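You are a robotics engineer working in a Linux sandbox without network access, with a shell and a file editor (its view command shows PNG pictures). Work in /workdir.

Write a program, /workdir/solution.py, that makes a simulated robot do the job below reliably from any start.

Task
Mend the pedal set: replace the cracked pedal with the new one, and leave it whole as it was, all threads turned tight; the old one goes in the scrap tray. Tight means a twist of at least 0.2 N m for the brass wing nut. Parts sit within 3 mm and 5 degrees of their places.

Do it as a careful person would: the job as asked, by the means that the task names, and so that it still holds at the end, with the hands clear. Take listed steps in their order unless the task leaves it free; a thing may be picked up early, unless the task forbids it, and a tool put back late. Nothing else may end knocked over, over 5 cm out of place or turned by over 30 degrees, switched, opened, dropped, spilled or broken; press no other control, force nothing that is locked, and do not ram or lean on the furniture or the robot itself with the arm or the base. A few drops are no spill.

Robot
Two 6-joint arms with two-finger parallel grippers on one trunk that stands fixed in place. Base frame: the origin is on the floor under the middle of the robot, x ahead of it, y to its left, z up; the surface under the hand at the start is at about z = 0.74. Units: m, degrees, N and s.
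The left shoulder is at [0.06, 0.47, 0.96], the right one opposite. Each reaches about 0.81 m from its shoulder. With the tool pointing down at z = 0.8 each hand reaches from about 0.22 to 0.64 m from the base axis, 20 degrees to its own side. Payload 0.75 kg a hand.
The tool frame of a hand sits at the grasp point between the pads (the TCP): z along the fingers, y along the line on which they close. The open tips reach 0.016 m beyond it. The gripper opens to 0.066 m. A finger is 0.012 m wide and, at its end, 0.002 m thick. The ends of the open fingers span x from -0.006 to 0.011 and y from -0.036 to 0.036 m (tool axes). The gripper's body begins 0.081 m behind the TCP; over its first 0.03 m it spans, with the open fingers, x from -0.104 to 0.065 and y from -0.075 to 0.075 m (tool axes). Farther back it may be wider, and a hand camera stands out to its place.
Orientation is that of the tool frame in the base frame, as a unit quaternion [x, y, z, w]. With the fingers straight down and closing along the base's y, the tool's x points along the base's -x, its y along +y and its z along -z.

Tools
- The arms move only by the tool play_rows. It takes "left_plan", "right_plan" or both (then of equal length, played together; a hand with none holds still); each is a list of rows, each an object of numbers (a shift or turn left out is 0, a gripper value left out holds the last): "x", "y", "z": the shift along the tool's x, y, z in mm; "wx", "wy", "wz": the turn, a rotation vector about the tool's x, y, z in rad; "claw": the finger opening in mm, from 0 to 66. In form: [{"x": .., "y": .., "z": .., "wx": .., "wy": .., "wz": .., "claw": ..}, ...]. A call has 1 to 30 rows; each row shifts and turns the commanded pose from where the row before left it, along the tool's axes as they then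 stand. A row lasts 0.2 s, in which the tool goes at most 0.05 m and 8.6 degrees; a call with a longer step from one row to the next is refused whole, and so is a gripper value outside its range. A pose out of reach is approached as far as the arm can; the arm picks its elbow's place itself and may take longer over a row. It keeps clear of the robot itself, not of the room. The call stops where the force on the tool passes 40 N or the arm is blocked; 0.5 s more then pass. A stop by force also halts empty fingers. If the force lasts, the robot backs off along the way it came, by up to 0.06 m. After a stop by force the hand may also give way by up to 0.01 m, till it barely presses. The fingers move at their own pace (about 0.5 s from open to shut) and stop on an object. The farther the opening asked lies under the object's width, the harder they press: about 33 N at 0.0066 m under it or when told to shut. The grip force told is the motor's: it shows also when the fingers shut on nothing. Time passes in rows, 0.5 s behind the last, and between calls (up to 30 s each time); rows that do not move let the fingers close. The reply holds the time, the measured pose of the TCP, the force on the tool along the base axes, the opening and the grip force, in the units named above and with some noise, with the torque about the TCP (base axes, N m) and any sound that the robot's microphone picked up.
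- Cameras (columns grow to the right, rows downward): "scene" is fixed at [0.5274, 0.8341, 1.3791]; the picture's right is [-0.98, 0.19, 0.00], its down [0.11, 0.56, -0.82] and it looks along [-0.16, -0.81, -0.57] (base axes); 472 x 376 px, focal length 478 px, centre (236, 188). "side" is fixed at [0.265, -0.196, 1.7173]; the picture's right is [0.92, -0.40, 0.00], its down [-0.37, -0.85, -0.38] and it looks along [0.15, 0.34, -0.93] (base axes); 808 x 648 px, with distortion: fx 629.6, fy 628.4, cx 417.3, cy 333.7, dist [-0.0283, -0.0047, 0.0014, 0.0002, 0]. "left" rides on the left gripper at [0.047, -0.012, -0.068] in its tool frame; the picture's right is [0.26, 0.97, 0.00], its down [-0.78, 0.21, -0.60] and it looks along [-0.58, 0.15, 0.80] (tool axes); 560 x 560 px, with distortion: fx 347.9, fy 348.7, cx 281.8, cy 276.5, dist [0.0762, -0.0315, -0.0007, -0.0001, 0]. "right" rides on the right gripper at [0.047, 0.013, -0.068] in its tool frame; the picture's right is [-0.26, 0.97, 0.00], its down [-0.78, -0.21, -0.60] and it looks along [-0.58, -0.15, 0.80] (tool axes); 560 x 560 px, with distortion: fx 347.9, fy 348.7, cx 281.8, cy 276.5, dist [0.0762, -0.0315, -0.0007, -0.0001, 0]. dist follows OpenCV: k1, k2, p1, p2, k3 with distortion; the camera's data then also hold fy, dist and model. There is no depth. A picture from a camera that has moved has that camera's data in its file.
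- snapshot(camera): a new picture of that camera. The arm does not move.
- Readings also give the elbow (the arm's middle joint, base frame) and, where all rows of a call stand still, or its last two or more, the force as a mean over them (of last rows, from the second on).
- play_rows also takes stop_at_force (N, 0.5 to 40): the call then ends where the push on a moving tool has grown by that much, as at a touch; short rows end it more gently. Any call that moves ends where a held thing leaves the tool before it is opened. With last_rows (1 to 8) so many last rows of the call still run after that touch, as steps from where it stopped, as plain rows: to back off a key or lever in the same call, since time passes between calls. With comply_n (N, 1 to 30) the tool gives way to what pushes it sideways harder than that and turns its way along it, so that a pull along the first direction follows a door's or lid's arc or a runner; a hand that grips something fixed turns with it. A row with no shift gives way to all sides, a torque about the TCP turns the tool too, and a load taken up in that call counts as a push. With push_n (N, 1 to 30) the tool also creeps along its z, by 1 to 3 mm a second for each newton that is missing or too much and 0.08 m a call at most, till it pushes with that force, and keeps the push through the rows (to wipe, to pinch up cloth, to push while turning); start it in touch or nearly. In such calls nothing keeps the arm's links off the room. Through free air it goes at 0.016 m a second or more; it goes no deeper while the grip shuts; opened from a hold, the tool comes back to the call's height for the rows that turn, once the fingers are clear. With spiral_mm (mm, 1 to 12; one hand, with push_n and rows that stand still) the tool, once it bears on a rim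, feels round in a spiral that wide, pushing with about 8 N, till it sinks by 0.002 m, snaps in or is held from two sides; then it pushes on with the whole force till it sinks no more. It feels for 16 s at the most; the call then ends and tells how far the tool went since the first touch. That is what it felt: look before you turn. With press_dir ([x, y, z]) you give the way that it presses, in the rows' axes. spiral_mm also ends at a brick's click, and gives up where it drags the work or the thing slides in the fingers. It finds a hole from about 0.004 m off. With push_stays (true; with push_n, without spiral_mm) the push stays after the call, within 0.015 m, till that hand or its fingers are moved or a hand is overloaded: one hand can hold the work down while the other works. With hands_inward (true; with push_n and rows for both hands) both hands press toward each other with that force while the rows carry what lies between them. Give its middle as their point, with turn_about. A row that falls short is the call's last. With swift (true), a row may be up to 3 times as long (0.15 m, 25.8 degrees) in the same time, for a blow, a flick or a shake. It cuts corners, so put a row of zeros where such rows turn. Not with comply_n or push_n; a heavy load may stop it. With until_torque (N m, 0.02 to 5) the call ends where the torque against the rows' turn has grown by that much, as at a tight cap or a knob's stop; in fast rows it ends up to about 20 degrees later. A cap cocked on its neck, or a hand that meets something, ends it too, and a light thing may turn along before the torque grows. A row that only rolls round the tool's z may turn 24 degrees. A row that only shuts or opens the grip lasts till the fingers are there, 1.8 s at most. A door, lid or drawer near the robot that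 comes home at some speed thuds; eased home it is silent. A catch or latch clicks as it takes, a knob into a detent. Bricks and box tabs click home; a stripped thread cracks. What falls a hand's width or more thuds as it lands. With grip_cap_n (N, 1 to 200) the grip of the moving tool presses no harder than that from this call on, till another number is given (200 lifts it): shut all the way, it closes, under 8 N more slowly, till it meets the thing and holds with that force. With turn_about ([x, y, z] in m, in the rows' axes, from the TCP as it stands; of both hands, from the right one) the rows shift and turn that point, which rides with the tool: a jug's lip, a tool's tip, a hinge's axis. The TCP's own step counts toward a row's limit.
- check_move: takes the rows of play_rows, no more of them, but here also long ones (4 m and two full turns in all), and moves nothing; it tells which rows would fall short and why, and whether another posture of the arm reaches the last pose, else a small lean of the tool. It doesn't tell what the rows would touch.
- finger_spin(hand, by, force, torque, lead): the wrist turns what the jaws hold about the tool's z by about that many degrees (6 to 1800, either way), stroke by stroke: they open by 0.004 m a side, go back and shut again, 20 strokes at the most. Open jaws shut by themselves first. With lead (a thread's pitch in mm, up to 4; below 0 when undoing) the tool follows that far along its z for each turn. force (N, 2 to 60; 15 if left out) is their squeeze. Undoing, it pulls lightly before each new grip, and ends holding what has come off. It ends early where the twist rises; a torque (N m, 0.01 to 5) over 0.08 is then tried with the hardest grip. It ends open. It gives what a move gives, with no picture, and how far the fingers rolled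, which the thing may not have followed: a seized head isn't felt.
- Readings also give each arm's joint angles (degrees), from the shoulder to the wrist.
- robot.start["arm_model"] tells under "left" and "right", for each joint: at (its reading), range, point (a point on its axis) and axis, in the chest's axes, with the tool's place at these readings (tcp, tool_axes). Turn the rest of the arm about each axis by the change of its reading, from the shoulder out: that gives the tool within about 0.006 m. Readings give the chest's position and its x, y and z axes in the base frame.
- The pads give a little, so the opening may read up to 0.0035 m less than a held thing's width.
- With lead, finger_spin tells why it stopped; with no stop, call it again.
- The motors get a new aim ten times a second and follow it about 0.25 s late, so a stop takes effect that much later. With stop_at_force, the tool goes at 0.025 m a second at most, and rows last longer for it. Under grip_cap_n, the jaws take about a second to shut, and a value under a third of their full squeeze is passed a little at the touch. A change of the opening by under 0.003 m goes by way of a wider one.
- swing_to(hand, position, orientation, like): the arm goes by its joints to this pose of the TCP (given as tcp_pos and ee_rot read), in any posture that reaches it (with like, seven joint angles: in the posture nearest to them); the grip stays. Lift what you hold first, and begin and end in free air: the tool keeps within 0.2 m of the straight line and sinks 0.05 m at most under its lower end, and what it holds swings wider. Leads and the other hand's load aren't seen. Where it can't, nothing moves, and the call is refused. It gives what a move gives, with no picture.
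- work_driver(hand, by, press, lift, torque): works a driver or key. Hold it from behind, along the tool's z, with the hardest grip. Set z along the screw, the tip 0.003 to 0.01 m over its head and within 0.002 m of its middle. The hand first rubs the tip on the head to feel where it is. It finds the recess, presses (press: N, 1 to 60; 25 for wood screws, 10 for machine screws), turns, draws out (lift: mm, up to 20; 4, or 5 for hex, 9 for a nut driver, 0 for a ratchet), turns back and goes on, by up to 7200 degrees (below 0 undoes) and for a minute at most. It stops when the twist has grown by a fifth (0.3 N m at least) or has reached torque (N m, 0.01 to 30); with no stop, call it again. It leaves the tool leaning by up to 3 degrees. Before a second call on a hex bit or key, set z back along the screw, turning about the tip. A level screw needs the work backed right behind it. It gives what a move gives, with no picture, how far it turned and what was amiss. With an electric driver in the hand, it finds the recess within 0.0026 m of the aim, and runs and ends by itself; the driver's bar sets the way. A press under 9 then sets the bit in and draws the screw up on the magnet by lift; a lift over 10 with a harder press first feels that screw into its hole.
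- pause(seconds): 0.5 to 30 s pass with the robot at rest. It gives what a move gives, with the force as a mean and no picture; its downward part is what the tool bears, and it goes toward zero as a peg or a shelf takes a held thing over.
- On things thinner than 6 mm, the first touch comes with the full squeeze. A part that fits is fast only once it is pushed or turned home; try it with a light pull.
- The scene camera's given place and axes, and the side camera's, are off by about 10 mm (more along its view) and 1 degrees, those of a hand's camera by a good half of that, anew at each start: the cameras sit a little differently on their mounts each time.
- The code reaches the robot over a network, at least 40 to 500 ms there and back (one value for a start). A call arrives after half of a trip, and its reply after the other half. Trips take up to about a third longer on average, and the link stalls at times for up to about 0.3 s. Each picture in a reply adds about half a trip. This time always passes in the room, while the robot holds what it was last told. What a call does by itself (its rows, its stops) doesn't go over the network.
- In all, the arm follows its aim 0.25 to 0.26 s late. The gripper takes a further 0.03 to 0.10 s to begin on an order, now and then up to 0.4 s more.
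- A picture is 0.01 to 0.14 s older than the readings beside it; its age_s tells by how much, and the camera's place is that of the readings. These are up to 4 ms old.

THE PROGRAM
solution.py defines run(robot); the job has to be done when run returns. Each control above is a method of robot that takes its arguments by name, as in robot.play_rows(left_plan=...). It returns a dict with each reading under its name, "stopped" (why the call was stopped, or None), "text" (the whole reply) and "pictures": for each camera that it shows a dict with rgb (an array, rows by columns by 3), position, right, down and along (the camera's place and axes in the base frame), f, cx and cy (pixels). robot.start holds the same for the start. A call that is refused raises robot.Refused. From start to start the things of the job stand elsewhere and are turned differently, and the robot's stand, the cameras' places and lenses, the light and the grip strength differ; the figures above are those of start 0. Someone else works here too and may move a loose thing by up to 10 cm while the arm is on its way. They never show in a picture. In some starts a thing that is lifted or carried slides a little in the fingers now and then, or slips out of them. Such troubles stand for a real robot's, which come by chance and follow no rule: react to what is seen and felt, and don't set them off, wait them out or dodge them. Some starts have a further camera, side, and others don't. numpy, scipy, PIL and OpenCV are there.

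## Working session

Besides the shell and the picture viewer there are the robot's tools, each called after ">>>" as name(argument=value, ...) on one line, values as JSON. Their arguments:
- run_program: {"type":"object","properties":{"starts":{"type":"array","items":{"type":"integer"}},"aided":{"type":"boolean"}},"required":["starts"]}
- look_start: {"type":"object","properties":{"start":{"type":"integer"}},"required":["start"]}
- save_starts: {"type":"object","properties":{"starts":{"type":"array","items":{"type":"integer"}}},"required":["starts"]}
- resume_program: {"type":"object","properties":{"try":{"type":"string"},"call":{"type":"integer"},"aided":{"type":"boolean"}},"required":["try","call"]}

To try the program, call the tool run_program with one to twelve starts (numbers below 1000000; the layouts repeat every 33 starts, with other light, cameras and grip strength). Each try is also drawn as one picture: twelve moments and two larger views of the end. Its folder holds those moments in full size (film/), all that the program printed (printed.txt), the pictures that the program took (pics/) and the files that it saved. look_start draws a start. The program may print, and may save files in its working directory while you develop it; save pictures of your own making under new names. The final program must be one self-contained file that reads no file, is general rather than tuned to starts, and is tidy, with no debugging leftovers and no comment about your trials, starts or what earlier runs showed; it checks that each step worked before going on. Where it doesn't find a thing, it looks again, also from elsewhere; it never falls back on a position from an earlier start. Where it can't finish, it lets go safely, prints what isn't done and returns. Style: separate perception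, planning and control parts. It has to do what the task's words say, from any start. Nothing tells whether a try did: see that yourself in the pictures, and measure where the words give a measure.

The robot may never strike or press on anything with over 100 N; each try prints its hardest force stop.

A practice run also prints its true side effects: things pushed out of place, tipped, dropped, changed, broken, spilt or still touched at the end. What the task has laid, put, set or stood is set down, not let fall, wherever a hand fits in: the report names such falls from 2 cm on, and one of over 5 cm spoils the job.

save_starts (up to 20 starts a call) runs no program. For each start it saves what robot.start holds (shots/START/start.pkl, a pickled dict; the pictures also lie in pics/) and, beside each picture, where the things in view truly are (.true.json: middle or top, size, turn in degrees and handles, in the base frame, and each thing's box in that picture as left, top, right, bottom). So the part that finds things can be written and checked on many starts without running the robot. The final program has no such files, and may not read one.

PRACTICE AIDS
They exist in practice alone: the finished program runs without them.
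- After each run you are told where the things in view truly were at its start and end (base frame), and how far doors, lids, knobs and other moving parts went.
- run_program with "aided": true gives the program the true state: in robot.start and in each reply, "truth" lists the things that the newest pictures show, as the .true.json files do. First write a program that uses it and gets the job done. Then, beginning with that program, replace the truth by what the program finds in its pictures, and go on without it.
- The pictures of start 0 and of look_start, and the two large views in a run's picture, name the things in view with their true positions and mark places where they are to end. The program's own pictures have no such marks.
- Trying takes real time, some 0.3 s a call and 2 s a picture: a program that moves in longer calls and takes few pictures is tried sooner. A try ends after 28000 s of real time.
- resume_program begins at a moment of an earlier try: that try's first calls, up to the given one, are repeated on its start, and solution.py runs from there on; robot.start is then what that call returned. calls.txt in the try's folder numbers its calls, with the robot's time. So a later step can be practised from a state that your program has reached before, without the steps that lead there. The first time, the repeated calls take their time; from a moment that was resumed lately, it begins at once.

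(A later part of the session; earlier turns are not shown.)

```bash
cd /workdir && cat src/h_planning.py src/m_arm.py
```

```text
# ======================================================================================
# Planning: viewpoints, grips, places and routes
# ======================================================================================

HOVER = 0.055
CLEAR_HEIGHT = BENCH + HANDLE_TOP + 0.02
EASY_REACH = 0.47
RUN_IN = 0.045


def hand_points(width):
    """Points on the fingers, the camera and the gripper's body, in tool axes."""
    fingers = [(x, side * (width / 2 + out), z) for side in (-1, 1)
               for z, out, ends in ((FINGER_TIP, 0.001, (-0.005, 0.008)),
                                    (0.0, 0.009, (-0.009, 0.011)),
                                    (-0.03, 0.022, (-0.02, 0.018)),
                                    (-0.06, 0.035, (-0.03, 0.025))) for x in ends]
    camera = list(product((0.03, 0.07), (-0.035, 0.0, 0.035), [-0.055]))
    body = list(product(np.linspace(-0.104, 0.065, 6), np.linspace(-0.075, 0.075, 5), [-0.081]))
    return np.array(fingers + camera + body)


def gap_to(points, things):
    """The least distance from the points to the solids of the things."""
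    least = np.inf
    for shape, pose in things:
        low, high = np.array(shape.solids).transpose(1, 0, 2)
        p = apply(inv(pose), points)[:, None]
        outside = np.maximum(np.maximum(low - p, p - high), 0)
        least = min(least, np.linalg.norm(outside, axis=2).min())
    return least


def overhang(T):
    """How far the hand reaches over the back of the zone, where an instruction card leans."""
    points = apply(T, hand_points(OPEN))
    return max(0.0, (points[:, 0] - 0.62 - 0.36 * (points[:, 2] - BENCH)).max())


def viewpoints(arm, target, distances, pitches, leans):
    """Tool poses in free air from which the camera has the target above the fingertips."""
    for yaw, distance, pitch, lean in product(range(-180, 180, 20), distances, pitches, leans):
        R = downward([0, 0, 0], rad(yaw), rad(pitch))[:3, :3] @ rotation([rad(lean), 0, 0])
        T = frame(R, target - R @ apply(arm.mount, distance * unit([0, -0.2, 1])))
        if (arm.chain.stretch(T) < -0.012 and T[0, 3] > 0.2 and not overhang(T)
                and apply(T, hand_points(OPEN))[:, 2].min() > CLEAR_HEIGHT):
            yield T


def overviews(arm, points, distance):
    """Viewpoints that show the points well, the best first, each from another side."""
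    def cost(T):
        uv = arm.lens.pixels(apply(inv(T @ arm.mount), points))
        sight = points.mean(0) - apply(T, arm.mount[:3, 3])
        turn = norm(rotvec(T[:3, :3].T @ now[:3, :3]))
        return (-4 * sample(arm.lens.free, uv).mean() + unit(sight)[2] + 2 * norm(sight)
                + 0.15 * turn)

    now, given = arm.pose, []
    choices = viewpoints(arm, points.mean(0), (distance, 1.25 * distance), (-12, 0, 12, 24, 34),
                         (-15, 0, 15))
    for T in sorted(choices, key=cost):
        if all(abs(wrap(yaw_of(T) - yaw)) > rad(50) for yaw in given) and arm.margin(T) > 0.01:
            given.append(yaw_of(T))
            yield T


def calibration_views(arm, target, count=6):
    """The viewpoints that tell most about the joints' offsets, in a handy order."""
    def knowledge(T):
        _, J = arm.chain.forward(arm.solve(T), True)
        turn = J[3:]
        move = J[:3] + np.cross(turn.T, target - T[:3, 3]).T
        J = np.c_[np.r_[move, turn], np.eye(6)[:, [0, 1, 5]]] / np.repeat([0.0006, 0.003], 3)[:, None]
        return J.T @ J

    choices = list(viewpoints(arm, target, (0.24, 0.3), (0, 14, 26), (-16, 0, 16)))
    choices = [T for T in choices[::max(1, len(choices) // 90)] if arm.margin(T) > 0.012]
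    gains = [knowledge(T) for T in choices]
    known, picked = np.diag(np.r_[OFFSET_SPREAD, 1, 1, 1] ** -2.0), []
    while gains and len(picked) < count:
        k = int(np.argmax([np.linalg.slogdet(known + gain)[1] for gain in gains]))
        known = known + gains.pop(k)
        picked.append(choices.pop(k))
    picked.sort(key=lambda T: arm.solve(T)[5])
    return picked if arm.joints[5] < 0 else picked[::-1]


def grips(kind, pitches=(0,), leans=(0,), alongs=(0.0,), flip_cost=0.0):
    """Ways to hold a thing, each with its cost: the tool's pose in the thing's frame."""
    pads = shift(z=FINGER_TIP - 0.004)
    lowest = apply(kind.grip, hand_points(kind.opening))[:, 2].min()
    for flip, pitch, lean, along in product((0, 1), pitches, leans, alongs):
        turn = rotation([0, 0, flip * np.pi]) @ rotation([0, rad(pitch), 0])
        grip = kind.grip @ shift(along) @ pads @ frame(turn @ rotation([rad(lean), 0, 0])) @ inv(pads)
        sunk = lowest - apply(grip, hand_points(kind.opening))[:, 2].min()
        yield (flip * flip_cost + (abs(pitch) + 3 * abs(lean)) / 15 + abs(along) / 0.05,
               raised(grip, max(0.0, sunk - 0.0005)))


def grip_works(arm, kind, T, things, clearance=0.004):
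    return (max(arm.chain.stretch(T), arm.chain.stretch(raised(T, HOVER))) < -0.005
            and gap_to(apply(T, hand_points(kind.opening)), things) > clearance
            and arm.margin(T) > 0.005)


def choose_grip(arm, kind, choices, stations, clearance=0.004):
    """The cheapest grip that works at each station (a pose, the things round it), with its cost."""
    best = (np.inf, None)
    for cost, grip in sorted(choices, key=lambda choice: choice[0]):
        if cost < best[0] and all(grip_works(arm, kind, pose @ grip, things, clearance)
                                  for pose, things in stations):
            rolls = np.array([arm.solve(pose @ grip)[5] for pose, _ in stations])
            cost += (0.3 * abs(np.diff(rolls)).sum() + 0.05 * abs(rolls[0] - arm.joints[5])
                     + 60 * max(overhang(pose @ grip) for pose, _ in stations))
            best = min(best, (cost, grip), key=lambda choice: choice[0])
    return best


def places(bench, arm, kind, things, source, yaws):
    """Poses on the bench with room for a thing and in easy reach, the best first."""
    room, found = bench.room(things), []
    half = int(np.linalg.norm(kind.shape.corners[..., :2], axis=2).max() / bench.CELL) + 2
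    for yaw in yaws:
        turned = level(0, 0, 0, yaw)
        mask = fill_hulls(np.zeros((2 * half + 1,) * 2, np.uint8),
                          apply(turned, kind.shape.corners)[..., :2] / bench.CELL + half)
        gap = cv2.erode(room, mask, borderValue=0)[::2, ::2]
        spots, gap = bench.grid[::2, ::2][gap > 0.011], gap[gap > 0.011]
        reach = np.linalg.norm((spots + apply(turned, kind.grip[:3, 3]) - arm.chain.shoulder)[:, :2],
                               axis=1)
        cost = (3 * np.maximum(reach - EASY_REACH, 0) + 8 * np.maximum(0.025 - gap, 0)
                + np.linalg.norm(spots[:, :2] - source[:2, 3], axis=1)
                + 0.02 * abs(wrap(yaw - yaw_of(source))))
        found += [(c, *spot, yaw) for c, spot in zip(cost, spots)]
    found = np.array(sorted(found)).reshape(-1, 5)[:, 1:]
    while len(found):
        yield level(*found[0])
        found = found[abs(found - found[0]).max(1) > 0.01]


def curve(start, goal, bends=(0, 0, 0)):
    """Poses close together from start to goal; `bends` make x, y or the turn come early or late."""
    move = np.r_[(goal - start)[:2, 3], wrap(yaw_of(goal) - yaw_of(start))]
    t = np.linspace(0, 1, int(max(norm(move[:2]) / 0.02, abs(move[2]) / rad(4))) + 2)[:, None]
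    return [level(*(start[:2, 3] + [x, y]), BENCH, yaw_of(start) + turn)
            for x, y, turn in (t + np.array(bends) * t * (1 - t)) * move]


def gaps_along(bench, room, shape, route):
    return np.array([room[bench.footprint([(shape, pose)]) > 0].min(initial=1.0) for pose in route])


def best_route(bench, start, goal, things):
    """A roomy way to slide the housing, and the least gap along it.

    The housing turns easily only while it slides, and stops where it should only at the end of
    an even sweep: so the turn is spread over the way, which ends with a straight run-in.
    """
    def cost(route):
        steps = np.array([untwist(inv(a) @ b) for a, b in zip(route, route[1:])])
        lengths = np.linalg.norm(steps[:, :2], axis=1)
        lack = np.maximum(0.03 - gaps_along(bench, room, HOUSING.shape, route), 0)
        return (1e4 * (lack ** 2).max() + 1e4 * (lack ** 2).mean() + 8 * lengths.sum()
                + 0.1 * (abs(steps[:, 5]) / (lengths + 0.002)).max())

    room = bench.room(things, edge=False)
    nearest = min(start[0, 3], goal[0, 3]) - 0.001
    corners = [shift(*way) @ goal for way in circle(RUN_IN, 8) if goal[0, 3] + way[0] > nearest]
    route = min((curve(start, corner, bends) + curve(corner, goal)[1:] for corner in corners
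                 for bends in product((0, -1, 1), (0, -1, 1), (0, -0.6, 0.6))), key=cost)
    return route, gaps_along(bench, room, HOUSING.shape, route).min()


def work_pose(scene, right):
    """Where the housing is in reach of both hands, with room for a pedal beside the tray."""
    tray_edge = apply(scene.poses["tray"], TRAY.shape.corners)[..., 1].max()
    pose = level(max(0.355, scene.bench.front + HALF_WIDTH + 0.015),
                 np.clip(tray_edge + 0.225, 0.025, 0.095), BENCH, -np.pi / 2)
    while max(right.chain.stretch(raised(pose @ scene.seat(name) @ KINDS[name].grip, HOVER))
              for name in ("right nut", "new pedal")) > -0.013 and pose[1, 3] > -0.02:
        pose = shift(y=-0.002) @ pose
    return pose


def plan_slide(bench, arms, pose, things):
    """Hand, grip and route that slide a far pedal to where the right hand can lift it, or None."""
    def shortfall(T):
        return max(np.linalg.norm(apply(T, wrists) - right.shoulder, axis=1).min() - right.span, -0.04)

    right = arms["right"].chain
    wrists = [apply(raised(grip, HOVER), [0, 0, -right.hand_length])
              for _, grip in grips(PEDAL, (-20, 0, 20))]
    room, plans = bench.room(things, edge=False), []
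    least = min(0.012, *gaps_along(bench, room, PEDAL.shape, [pose]))
    steps = np.arange(-0.14, 0.141, 0.02)
    goals = [shift(x, y) @ pose @ level(0, 0, 0, rad(turn))
             for x, y, turn in product(steps, steps, (0, -20, 20, -40, 40))]
    goals = [(shortfall(T) + 0.1 * norm(untwist(inv(pose) @ T) * [1, 1, 0, 0, 0, 0.2]), T)
             for T in goals if shortfall(T) < shortfall(pose) - 0.008
             and apply(T, PEDAL.shape.corners)[..., 0].min() > bench.corner[0]]
    goals = [(cost, curve(pose, T)) for cost, T in sorted(goals, key=lambda goal: goal[0])]
    goals = [goal for goal in goals if gaps_along(bench, room, PEDAL.shape, goal[1]).min() >= least]
    choices = sorted(grips(PEDAL, range(-40, 41, 10), (0, -12, 12), (-0.055, 0, 0.06, 0.08, 0.1)),
                     key=lambda choice: choice[0])
    for hand, arm in arms.items():
        usable = (choice for choice in choices if grip_works(arm, PEDAL, pose @ choice[1], things))
        for grip_cost, grip in islice(usable, 12):
            for cost, route in goals:
                if (all(grip_works(arm, PEDAL, T @ grip, things) for T in route[::-3])
                        and abs(arm.solve(route[-1] @ grip) - arm.solve(pose @ grip))[5] < 2):
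                    plans.append((cost + 0.004 * grip_cost, hand, grip, route))
                    break
    return min(plans, key=lambda plan: plan[0])[1:] if plans else None


# ======================================================================================
# Control: one arm
# ======================================================================================

ROW_KEYS = ("x", "y", "z", "wx", "wy", "wz")


class Stuck(Exception):
    """The job cannot go on."""


class Retry(Exception):
    """A step went wrong in a way that a new look and a new try may mend."""


class Dropped(Retry):
    """What the fingers held has slipped out."""


class Arm:
    """Knows where its tool truly is, and allows for the sag and friction of its soft joints."""

    def __init__(self, robot, hand):
        self.robot, self.hand = robot, hand
        chest = frame(np.array(robot.start["chest axes"]).T, robot.start["chest position"])
        self.chain = Chain(robot.start["arm_model"][hand], chest)
        self.offsets = np.zeros(6)
        self.mount = camera_mount(hand)
        self.slack = np.zeros(6)        # the joints' aims beyond their sag, within friction's play
        self.strain = np.zeros(6)       # and beyond that, where the tool is held back
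        self.picture_shifts = []
        self.lens = None
        self.load = None                # the name of the thing in the fingers
        self.held = np.eye(4)           # and its frame in tool axes
        self.take(robot.start)

    def take(self, reply):
        def told(name):
            return reply[f"{self.hand}_{name}"]

        self.read = frame(Rotation.from_quat(told("ee_rot")).as_matrix(), told("tcp_pos"))
        self.joints = self.chain.inverse(self.read, rad(told("joint angles"))[Chain.JOINTS])
        self.width = told("gripper_width")
        self.force, self.torque = np.array(told("force")), np.array(told("wrist_torque"))
        self.stopped = reply.get("stopped")
        if self.stopped:
            self.slack[:] = self.strain[:] = 0

    @property
    def pose(self):
        return self.chain.forward(self.joints + self.offsets)

    @property
    def load_pose(self):
        return self.pose @ self.held

    def play(self, rows, **options):
        self.take(self.robot.play_rows(**{self.hand + "_plan": rows}, **options))
        if self.load and self.width < KINDS[self.load].width - 0.005:
            raise Dropped(f"the {self.load} slipped out")

    def claw(self, width):
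        self.load = None
        self.play([{"claw": 1000 * width}])

    def look(self):
        view = View(self.robot.snapshot(camera=self.hand)["pictures"][self.hand])
        told = view.pose @ inv(camera_mount(self.hand))
        self.picture_shifts.append(told[:3, 3] - self.read[:3, 3])
        told[:3, 3] -= np.median(self.picture_shifts, 0)
        view.joints = self.chain.inverse(told, self.joints)
        view.width = self.width
        return self.settle(view)

    def settle(self, view):
        """Give the view the camera's pose as best known, and leave the fingers out of it."""
        view.tool = self.chain.forward(view.joints + self.offsets)
        view.mount, view.pose = self.mount, view.tool @ self.mount
        view.clear()
        hide_fingers(view, self.mount, view.width)
        return view

    def solve(self, T):
        """The joint readings at which the tool truly is at T."""
        seed = self.joints + self.offsets
        turned = self.chain.forward(seed)
        z = T[:3, 2]
        lean = rotation(np.cross(turned[:3, 2], z) / max(0.5, np.sqrt((1 + turned[:3, 2] @ z) / 2)))
        q = self.chain.inverse(frame(lean @ turned[:3, :3], T[:3, 3]), seed)
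        q = self.chain.inverse(T, self.chain.roll_to(q, T)) - self.offsets
        q[5] = wrap(q[5])
        return q

    def margin(self, T):
        """How far the pose is from being out of reach; 0.01 m counts as much as 5 degrees."""
        if self.chain.stretch(T) > 0:
            return -self.chain.stretch(T)
        q = self.solve(T)
        room = np.minimum(q - self.chain.limits[:, 0], self.chain.limits[:, 1] - q).min()
        return min(-self.chain.stretch(T), room * 0.01 / rad(5))

    def path(self, T, step, joints=None):
        """Joint readings along the straight way to T; the last joint turns evenly."""
        joints = self.joints if joints is None else joints
        q, way = joints + self.offsets, []
        start, T = self.chain.forward(q), self.chain.within_reach(T)
        goal = self.solve(T)
        swing = np.arccos(np.clip(start[:3, 2] @ T[:3, 2], -1, 1))
        roll = goal[5] - joints[5]
        turn = np.hypot(abs(roll) + abs(goal[0] - joints[0]), swing)
        count = int(max(norm(T[:3, 3] - start[:3, 3]) / step, turn / rad(6.5))) + 1
        for t in np.arange(1, count) / count:
            now = self.chain.forward(q)
            z = unit(start[:3, 2] + t * (T[:3, 2] - start[:3, 2]))
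            there = frame(rotation(np.cross(now[:3, 2], z)) @ now[:3, :3],
                          start[:3, 3] + t * (T[:3, 3] - start[:3, 3]))
            q = self.chain.inverse(self.chain.within_reach(there), q)
            q[5] = joints[5] + self.offsets[5] + t * roll
            way.append(q - self.offsets)
        return way + [goal]

    def lag(self, q):
        """How far the joints' aims lie from their readings at rest: middle and half range."""
        arm = norm((apply(self.chain.forward(q), [0, 0, -0.15]) - self.chain.shoulder)[:2])
        return (rad([0, -2.3 * arm, -0.55, 0, 0, 0]),
                rad([0.27, 1.5 * arm, 0.43, 0.18, 0.13, 0.4]))

    def follow(self, way, lead=1.0):
        """Play a list of joint readings; `lead` is the share of the friction's play taken up."""
        while way and not self.play_part(way[:24], lead):
            way = way[24:]

    def play_part(self, way, lead):
        q, before, slack = self.joints, self.joints, self.slack.copy()
        aims = [q + self.lag(q)[0] + slack]
        for goal in way:
            sag, band = self.lag(goal)
            push = np.clip((goal - q) / rad(0.12), -1, 1)
            slack = np.clip(slack + lead * (push * band - abs(push) * slack), -band, band)
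            q = goal
            aims.append(q + sag + slack)
        if self.play_aims(np.array(aims) + self.strain):
            return True
        ahead, moved = slack + q - self.joints, self.joints - before
        seen = np.clip(ahead, -band, band)
        sure = 0.7 * np.clip((abs(moved) - rad(0.15)) / rad(0.3), 0, 1)
        self.slack = seen + sure * (np.where(slack * moved > 0, np.sign(moved) * band, seen) - seen)
        self.strain += ahead - self.slack
        return False

    def play_aims(self, aims):
        """Move the joints' aims from the first of the list through the rest; True if stopped."""
        poses, rows = [self.chain.forward(q) for q in aims], []
        for last, aim in zip(poses, poses[1:]):
            move = untwist(inv(last) @ aim)
            parts = int(max(norm(move[:3]) / 0.049, norm(move[3:]) / rad(8.4))) + 1
            for k in range(parts):
                part = untwist(inv(blend(last, aim, k / parts)) @ blend(last, aim, (k + 1) / parts))
                rows.append(dict(zip(ROW_KEYS, map(float, np.r_[1000 * part[:3], part[3:]]))))
        for k in range(0, len(rows), 30):
            self.play(rows[k:k + 30])
            if self.stopped:
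                return True
        return False

    def relax(self):
        """Take back what the aims have run ahead since the strain was last set to zero."""
        rest = self.joints + self.lag(self.joints)[0]
        self.play_aims(np.linspace(rest + self.slack + self.strain, rest, 4))
        self.slack[:] = self.strain[:] = 0

    def miss(self, T):
        error = untwist(inv(self.pose) @ T)
        return max(norm(error[:3]), 0.06 * norm(error[3:]))

    def resistance(self, since):
        """How much farther the aim has run ahead of the tool than when the strain was `since`."""
        return norm(self.chain.forward(self.joints, True)[1][:3] @ (self.strain - since))

    def go(self, T, within=None, step=0.03):
        """Go straight to T, and with `within` correct until that near or held back."""
        self.follow(self.path(T, step))
        strain = self.strain.copy()
        for _ in range(5 if within else 0):
            if self.stopped or self.miss(T) < within or self.resistance(strain) > 0.005:
                break
            self.follow(self.path(T, step), lead=0.7)

    def bring(self, pose, within=None, step=0.03):
        """The same for the thing in the fingers."""
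        self.go(pose @ inv(self.held), within, step)

    def go_by(self, poses, step=0.03):
        way = [self.joints]
        for T in poses:
            way += self.path(T, step, way[-1])
        self.follow(way[1:])

    def travel(self, T, height=CLEAR_HEIGHT + FINGER_TIP, step=0.04):
        """Go to T; where it is not straight above or below, no lower than `height` on the way."""
        now = self.pose
        if norm((T - now)[:2, 3]) < 0.012 and norm(rotvec(now[:3, :3].T @ T[:3, :3])) < rad(6):
            return self.go(T, step=step)
        first = [raised(now, height - now[2, 3])] if now[2, 3] < height - 0.003 else []
        last = [raised(T, height - T[2, 3])] if T[2, 3] < height - 0.003 else []
        self.go_by(first + last + [T], step)

    def roll(self, angle):
        """Turn the last joint alone, about the tool's z."""
        count = int(abs(angle) / rad(22)) + 1
        self.play([{"wz": angle / count}] * count)
        self.slack[5] = self.lag(self.joints)[1][5] * np.sign(angle) * self.chain.roll_sense
```

```bash
cd /workdir && cat src/n_skills.py src/o_fitting.py src/p_threads.py
```

```text
# ======================================================================================
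# Control: looking, taking and laying down
# ======================================================================================

CARRY_HEIGHT = BENCH + STUD_TOP + 0.012


class Hands:
    """Both arms, and what they can do with any of the things."""

    def __init__(self, robot):
        self.scene = Scene()
        self.arms = {hand: Arm(robot, hand) for hand in ("left", "right")}
        self.calibrated = set()
        self.early_views = []           # kept until the two arms agree on where things are
        for hand, arm in self.arms.items():
            view = View(robot.start["pictures"][hand])
            view.joints, view.width = arm.joints, arm.width
            arm.mount = find_mount(hand, [view], arm.width)[0]
            arm.lens = arm.settle(view)

    def park(self, arm):
        T = downward([0.3, arm.chain.shoulder[1], 1.0])
        if norm((T - arm.pose)[:3, 3]) > 0.03:
            arm.travel(T, BENCH + 0.19)

    def use(self, hand):
        """The arm, with the other one out of its way."""
        self.park(self.arms["left" if hand == "right" else "right"])
        return self.arms[hand]

    def look(self, arm, T=None):
        """A view, from T if that is given; it also tells how a held thing now sits."""
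        if T is not None:
            arm.travel(T)
            if not arm.load and arm.width < OPEN - 0.003:
                arm.claw(OPEN)
        view = arm.look()
        view.front = self.scene.bench.front
        if arm.load:
            arm.held = find_held(view, KINDS[arm.load], arm.held)
            hide_held(view, KINDS[arm.load], arm.held)
        if self.early_views is None:
            self.scene.bench.note(view)
        else:
            self.early_views.append((arm, view))
        return view

    def seek(self, arm, name):
        """Find a thing on the bench: where it was, or else anywhere in the zone."""
        kind, guess = self.scene.kind(name), self.scene.poses.get(name)
        jitter = STEADY if arm.hand in self.calibrated else SHAKY
        turn = rad(80) if guess is not None and name in ("housing", "cover") else np.pi
        if guess is None and (seen := find(arm.lens, kind, jitter=SHAKY)):
            guess = seen.pose
        patch = np.array(list(product((-0.13, 0.13), (-0.13, 0.0, 0.13), [0.0])))
        stations = sorted((np.array([0.45, y, BENCH]) for y in (-0.26, -0.03, 0.2)),
                          key=lambda p: abs(p[1] - (arm.chain.shoulder[1] / 2 if guess is None
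                                                    else guess[1, 3])))
        aimed = guess is not None
        for _ in range(7):
            if not aimed and not stations:
                break
            points = (apply(guess, kind.shape.corners).reshape(-1, 3) if aimed
                      else stations.pop(0) + patch)
            distance = 0.17 if kind is NUT and aimed else 0.29
            seen = None
            for T in islice(overviews(arm, points, distance), 2):
                seen = find(self.look(arm, T), kind, guess, 0.13 if aimed else 0.25, turn, jitter,
                            self.scene.twins(name))
                if seen:
                    break
            if DEBUG: print(' seek', name, aimed, seen and (seen.pose[:2, 3] * 1e3, '%.1f' % np.degrees(yaw_of(seen.pose)), '%.2f' % seen.whole))
            if seen and (seen.whole > 0.85 or aimed and norm((seen.pose - guess)[:2, 3]) < 0.02):
                self.scene.poses[name] = seen.pose
                self.scene.bench.claim(kind.shape, seen.pose)
                return seen.pose
            aimed, guess = seen is not None, seen.pose if seen else guess
        raise Stuck(f"the {name} is not to be found")

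    def calibrate(self, arm, name):
        """Learn the camera's mount and the joints' offsets from views all round a thing."""
        kind = self.scene.kind(name)
        for _ in range(3):
            guess = self.seek(arm, name)
            views = [self.look(arm, T) for T in calibration_views(arm, apply(guess, [0, 0, 0.04]))]
            if len(views) < 4:
                break
            arm.mount = find_mount(arm.hand, views, arm.width)[0]
            result = find_offsets(arm.chain, arm.mount, arm.offsets,
                                  [arm.settle(view) for view in views], kind, guess)
            if result:
                arm.offsets, self.scene.poses[name] = result
                self.calibrated.add(arm.hand)
                return [arm.settle(view) for view in views]
        raise Stuck(f"the {arm.hand} hand's camera gives no steady view of the {name}")

    def agree(self, name, seen_by):
        """Let both arms see one thing, and set their first joints' offsets so that they agree.

        `seen_by` tells for each thing which hand has found it.
        """
        scene, arms = self.scene, self.arms
        right = self.seek(self.use("right"), name)
        left = self.seek(self.use("left"), name)
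        turns = first_joint_offsets([arms["left"].chain, arms["right"].chain], [left, right])
        if turns is None:
            raise Retry(f"the hands do not agree where the {name} is")
        moves = {}
        for hand, turn in zip(("left", "right"), turns):
            before = arms[hand].pose
            arms[hand].offsets[0] += turn
            moves[hand] = arms[hand].pose @ inv(before)
        for thing, hand in {**seen_by, name: "left"}.items():
            scene.poses[thing] = moves[hand] @ scene.poses[thing]

    def map_bench(self):
        """Find the bench's front edge, and begin the map of the bench with the views so far."""
        scene, arm = self.scene, self.use("left")
        strip = np.array(list(product((0.2, 0.33), (0.0, 0.15, 0.3), [BENCH])))
        further = overviews(arm, strip, 0.29)
        while not (front := front_edge([arm.settle(view) for arm, view in self.early_views])):
            if (T := next(further, None)) is None:
                raise Stuck("the edge of the bench is not to be found")
            self.look(arm, T)
        scene.bench = BenchMap(front)
        for shape, pose in scene.things():
            scene.bench.claim(shape, pose)
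        for _, view in self.early_views:
            view.front = front
            scene.bench.note(view)
        self.early_views = None

    def still_there(self, arm, name):
        """Look from close by whether a thing is where it was, and note its exact place."""
        name = "housing" if name in self.scene.seated else name
        kind, guess, view = self.scene.kind(name), self.scene.poses[name], self.look(arm)
        if name == "housing":
            pose, fit = track([view], kind.shape, guess, (20, 12, 8, 5, 3, 2))
            if DEBUG: print('  track share %.2f n %d' % (fit.share, fit.count), fit.x * 1e3, fit.spread * 1e3)
            pose = pose if fit.share > 0.6 and fit.count > 30 else None
        else:
            seen = find(view, kind, guess, 0.02, rad(12))
            pose = seen.pose if seen else None
            if DEBUG and seen: print('  recheck', name, untwist(inv(guess) @ pose)[[0, 1, 5]] * 1e3)
        if pose is None:
            hover, width = arm.pose, arm.width
            pose = self.seek(arm, name)
            if norm(untwist(inv(guess) @ pose) * [1, 1, 1, 0.1, 0.1, 0.1]) > 0.006:
                return False
            arm.claw(min(width, OPEN))
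            arm.travel(hover)
        self.scene.poses[name] = pose
        return True

    def reach_round(self, arm, name, grip):
        """Bring the open fingers round a thing."""
        arm.claw(KINDS[name].opening)
        arm.travel(raised(self.scene.pose(name) @ grip, HOVER))
        if not self.still_there(arm, name):
            raise Retry(f"the {name} was not where it had been")
        T = self.scene.pose(name) @ grip
        arm.go(raised(T, 0.022), within=0.0012)
        arm.strain[:] = 0
        arm.go(T, step=0.006)
        if not arm.stopped and arm.miss(T) < 0.008:
            arm.go(T, within=0.001, step=0.006)
        if DEBUG: print('  reach', name, untwist(inv(T) @ arm.pose) * 1e3)
        if arm.stopped or arm.miss(T) > 0.004:
            arm.relax()
            arm.go(raised(T, HOVER), step=0.02)
            raise Retry(f"the fingers do not get round the {name}")

    def pinch(self, arm, name):
        """Shut the fingers, and make sure that the thing is between them."""
        arm.claw(0)
        arm.strain[:] = 0
        if DEBUG > 1: print('  width', arm.width)
        if abs(arm.width - KINDS[name].width) > 0.003:
            self.let_go(arm, name)
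            raise Retry(f"the fingers did not get the {name}")

    def grasp(self, arm, name, grip):
        self.reach_round(arm, name, grip)
        self.pinch(arm, name)
        held, wanted = inv(arm.pose) @ self.scene.pose(name), inv(grip)
        arm.load = name
        arm.held = shift(held[0, 3] - wanted[0, 3], 0, held[2, 3] - wanted[2, 3]) @ wanted

    def let_go(self, arm, name):
        arm.claw(KINDS[name].opening)
        arm.go(raised(arm.pose, HOVER), step=0.02)

    def lift(self, arm):
        """Lift what is held straight up, until it is above all else."""
        self.scene.forget(arm.load)
        arm.go(raised(arm.pose, CARRY_HEIGHT - arm.load_pose[2, 3]), step=0.01)
        self.look(arm)

    def carry(self, arm, pose):
        """Bring the held thing to a pose, high enough on the way."""
        T = pose @ inv(arm.held)
        arm.travel(T, CARRY_HEIGHT + T[2, 3] - pose[2, 3], 0.025)

    def lay(self, arm, pose):
        name = arm.load
        self.carry(arm, raised(pose, 0.03))
        self.look(arm)
        arm.bring(raised(pose, 0.008), within=0.0015, step=0.01)
        arm.bring(raised(pose, -0.0005), step=0.003)
        if arm.load_pose[2, 3] - pose[2, 3] > 0.002:
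            arm.bring(raised(pose, -0.0005), step=0.003)
        if DEBUG: print('  lay', name, untwist(inv(pose) @ arm.load_pose) * 1e3, arm.force)
        self.scene.poses[name] = pose
        self.let_go(arm, name)

    def slide(self, arm, name, grip, route, within=0.004):
        """Slide a thing over the bench along a route that begins where it lies."""
        def holding(pose):
            T = pose @ inv(arm.held)
            return raised(T, arm.pose[2, 3] - T[2, 3])

        self.grasp(arm, name, grip)
        off = inv(route[0]) @ self.scene.poses[name]
        way = [pose @ blend(off, np.eye(4), k / len(route)) for k, pose in enumerate(route[1:], 2)]
        for part in np.array_split(way, (len(way) + 1) // 2):
            arm.go_by([holding(pose) for pose in part], step=0.008)
            if DEBUG > 1: print('   slide', untwist(inv(part[-1]) @ arm.load_pose) * 1e3, arm.force, np.degrees(arm.strain), arm.width)
        square, back = arm.held, unit((route[-2] - route[-1])[:3, 3])
        for sweeps_left in range(4, -1, -1) if name == "housing" else ():
            arm.held = inv(arm.pose) @ find_dragged(arm.look(), HOUSING, arm.load_pose)
            if DEBUG: print('  slid', name, untwist(inv(route[-1]) @ arm.load_pose) * 1e3, arm.force, arm.width, arm.resistance(0))
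            if (apart(arm.load_pose, route[-1]) < within or not sweeps_left
                    or abs(yaw_of(inv(square) @ arm.held)) > rad(6)):
                break
            run_up = 0.75 * RUN_IN + 2 * min(arm.resistance(0), 0.02)
            arm.go_by([shift(*(run_up * back)) @ holding(route[-1]), holding(route[-1])], step=0.008)
        self.scene.poses[name] = upright(arm.load_pose)
        arm.relax()
        self.let_go(arm, name)

    def find_dropped(self, arm):
        """Withdraw the hand that has lost its load, and see where that has come to lie."""
        name, last, scene = arm.load, arm.load_pose, self.scene
        arm.load = None
        arm.go(raised(arm.pose, HOVER), step=0.02)
        scene.forget(name)
        scene.poses[name] = upright(last)
        if DEBUG: print(' DROPPED', name, last[:3, 3], apply(inv(scene.poses['housing']), last[:3, 3]))
        self.seek(arm, name)


# ======================================================================================
# Control: fitting parts into the housing
# ======================================================================================

# For each kind of part: the narrow places on its way down, each as the height over the bench at
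# which it may catch and that at which it is through; and the points of its underside that may.
OVER_STUD = ((STUD_TOP, STUD_TOP - 0.003),)
GATES = {PEDAL: (((RIM_TOP, 0.053), (0.0435, 0.037)), [[0, -0.06, 0], [0, 0.06, 0]]),
         BAR: (OVER_STUD, [[-STUD_X, 0, 0], [STUD_X, 0, 0]]),
         COVER: (OVER_STUD, [[-STUD_X, PIVOT_Y, 0], [STUD_X, PIVOT_Y, 0]]),
         NUT: (OVER_STUD, [[0, 0, 0]])}
SEARCH = np.vstack([np.zeros((2, 2)), circle(0.0012, 6)[[0, 3, 1, 4, 2, 5]]])


def at_height(pose, height):
    return raised(pose, BENCH + height - pose[2, 3])


def load_height(arm):
    return arm.load_pose[2, 3] - BENCH


def aim(hands, arm):
    """With the part over its place, see anew how it is held and where the housing is."""
    scene, view = hands.scene, hands.look(arm)
    if arm.load != "cover":
        pose, fit = track([view], scene.kind("housing").shape, scene.poses["housing"], (8, 5, 3, 2))
        if DEBUG: print('  aim track share %.2f n %d' % (fit.share, fit.count), fit.x * 1e3, fit.spread * 1e3)
        if fit.share > 0.6 and fit.count > 30:
            scene.poses["housing"] = pose


def rub(arm, goal, radius):
    """Move the part once round the goal, bearing lightly on what it has met."""
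    T = at_height(goal, load_height(arm) - 0.001) @ inv(arm.held)
    arm.go_by([shift(*step) @ T for step in [*circle(radius, 8), (0, 0)]])


def peck(arm, goal, catch, through):
    """Lower the part at the goal, and where it catches rub it lightly round; True if it went."""
    arm.bring(at_height(goal, catch + 0.003), within=0.0007, step=0.004)
    if DEBUG: print('   above', untwist(inv(at_height(goal, catch)) @ arm.load_pose) * 1e3)
    arm.strain[:] = 0
    arm.bring(at_height(goal, through - 0.002), step=0.002)
    for radius in (0.0015, 0.0025):
        if DEBUG: print('     at', untwist(inv(at_height(goal, catch)) @ arm.load_pose) * 1e3, arm.force)
        if load_height(arm) >= through:
            rub(arm, goal, radius)
    if load_height(arm) >= through:
        arm.relax()
    return load_height(arm) < through


def lower_home(arm, goal):
    """Lower a part that is in its guides to the goal, or as far as it goes easily."""
    radii = [0.0025, 0.0015]
    for _ in range(12):
        left, before = arm.load_pose[2, 3] - goal[2, 3], arm.pose
        if left < 0.001:
            break
        step = min(left + 0.0015, 0.01 if left < 0.03 else 0.005)
        arm.go(raised(before, -step), step=0.003)
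        if DEBUG: print('   down %.1f' % (1e3 * (arm.load_pose[2, 3] - goal[2, 3])), arm.force)
        if before[2, 3] - arm.pose[2, 3] < max(0.0005, step - 0.005, step / 4):
            if left < 0.004 or not radii:
                break
            rub(arm, goal, radii.pop())


def insert(hands, arm, offset):
    """Bring the held part to a pose `offset` from its place; True if it got there."""
    scene, name = hands.scene, arm.load
    gates, points = GATES[KINDS[name]]
    over = gates[0][0] + 0.016
    hands.carry(arm, at_height(scene.place(name) @ offset, over))
    for _ in range(3):
        aim(hands, arm)
        seat = scene.place(name) @ offset
        if all(any(peck(arm, shift(*aside) @ seat, *gate) for aside in SEARCH) for gate in gates):
            lower_home(arm, seat)
            hands.look(arm)
            high = (apply(arm.load_pose, points) - apply(seat, points))[:, 2]
            if DEBUG: print('   home', (apply(arm.load_pose, points) - apply(seat, points)).ravel() * 1e3)
            if high.mean() < 0.004 and high.max() < 0.006:
                scene.seated.add(name)
                scene.askew[name] = offset
                return True
        arm.go(raised(arm.pose, over - load_height(arm)), step=0.005)
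    return False


# ======================================================================================
# Control: the wing nuts
# ======================================================================================

ON, OFF = 1, -1
PITCH, THREAD = 0.001, 0.007        # THREAD: how far over its seat a nut comes free
PAST_WINGS = 0.046                  # the opening at which the fingers can pass the wings
TIGHT = 0.42                        # N m beyond the wrist's own friction


def nut_grips(sense):
    """The two grips on the hub's flats that suit turning it on or off."""
    return [level(0, 0, 0, turn - sense * FLATS) @ NUT.grip for turn in (0, np.pi)]


def room_to_roll(arm, T, sense):
    """How far the wrist is, at T, from where a half turn of a nut best begins."""
    return abs(arm.solve(T)[5] + sense * arm.chain.roll_sense * np.pi / 2)


def nut_grip(arm, pose, sense):
    return min(nut_grips(sense), key=lambda grip: room_to_roll(arm, pose @ grip, sense))


def reach_back(hands, arm, name, grip, before, sense):
    """After a half turn from `before`: note where the nut is now, open and go back for the next."""
    scene = hands.scene
    askew = inv(scene.place(name)) @ scene.pose(name)
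    askew[:2, 3] = apply(inv(scene.place(name)), (before + arm.pose)[:3, 3] / 2)[:2]
    askew[2, 3] = np.clip(askew[2, 3] - sense * PITCH / 2, 0, THREAD)
    scene.askew[name] = askew
    if DEBUG > 1: print('   stroke', arm.width, apply(inv(scene.pose(name) @ grip), [before[:3, 3], arm.pose[:3, 3]]).ravel() * 1e3)
    arm.claw(PAST_WINGS)
    arm.roll(-sense * np.pi)
    if arm.miss(scene.pose(name) @ grip) > 0.0015:
        arm.go(scene.pose(name) @ grip, within=0.001)


def comes_away(arm):
    """Pull lightly; True if the nut follows."""
    low = arm.pose
    for _ in range(2):
        arm.go(raised(low, 0.008), step=0.004)
        if DEBUG: print('  pull', (arm.pose - low)[:3, 3] * 1e3, arm.force)
        if arm.pose[2, 3] - low[2, 3] > 0.005:
            return True
    arm.relax()
    arm.go(low, step=0.004)
    return False


def unscrew(hands, arm, name):
    """Turn a nut off its stud by half turns, and keep hold of it."""
    grip, spare = nut_grip(arm, hands.scene.pose(name), OFF), 0
    hands.reach_round(arm, name, grip)
    for _ in range(30):
        hands.pinch(arm, name)
        before = arm.pose
        arm.roll(OFF * np.pi)
        spare += (hands.scene.pose(name) - hands.scene.place(name))[2, 3] > THREAD - PITCH / 4
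        if spare % 3 == 2 and comes_away(arm):
            arm.load, arm.held = name, inv(grip)
            return
        reach_back(hands, arm, name, grip, before, OFF)
    hands.let_go(arm, name)
    raise Stuck(f"the {name} does not come off")


def tighten(arm, first, idle):
    """Turn on in small steps; True once the twist is enough, else end half a turn from `first`."""
    twists = []
    for _ in range(120):
        arm.play([{"wz": rad(2)}, {}, {}, {}])
        twists.append(arm.torque[2] - idle)
        turned = abs(arm.joints[5] - first)
        if len(twists) >= 4 and np.mean(twists[-4:]) > TIGHT:
            if DEBUG: print('  tight', '%.2f' % idle, np.array(twists), '%.0f' % np.degrees(turned), arm.width)
            return True
        if turned > rad(235):
            break
    if DEBUG: print('  not tight', '%.2f' % idle, np.array(twists))
    arm.roll(np.pi - turned)
    return False


def screw_on(hands, arm, name):
    """Turn a nut that sits on its stud down by half turns, until it is tight."""
    grip, idle = nut_grip(arm, hands.scene.pose(name), ON), [0.15]
    if not arm.load:
        hands.reach_round(arm, name, grip)
    for stroke in range(24):
        hands.pinch(arm, name)
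        before, first = arm.pose, arm.joints[5]
        arm.play([{"wz": np.pi / 30}] * 30, until_torque=0.15)
        if not arm.stopped:
            idle.append(arm.torque[2])
        elif tighten(arm, first, np.median(idle)):
            if DEBUG: print('  strokes', stroke, apply(inv(hands.scene.place(name)), arm.pose[:3, 3]) * 1e3)
            hands.let_go(arm, name)
            return
        reach_back(hands, arm, name, grip, before, ON)
    hands.let_go(arm, name)
    raise Stuck(f"the {name} does not take")
```

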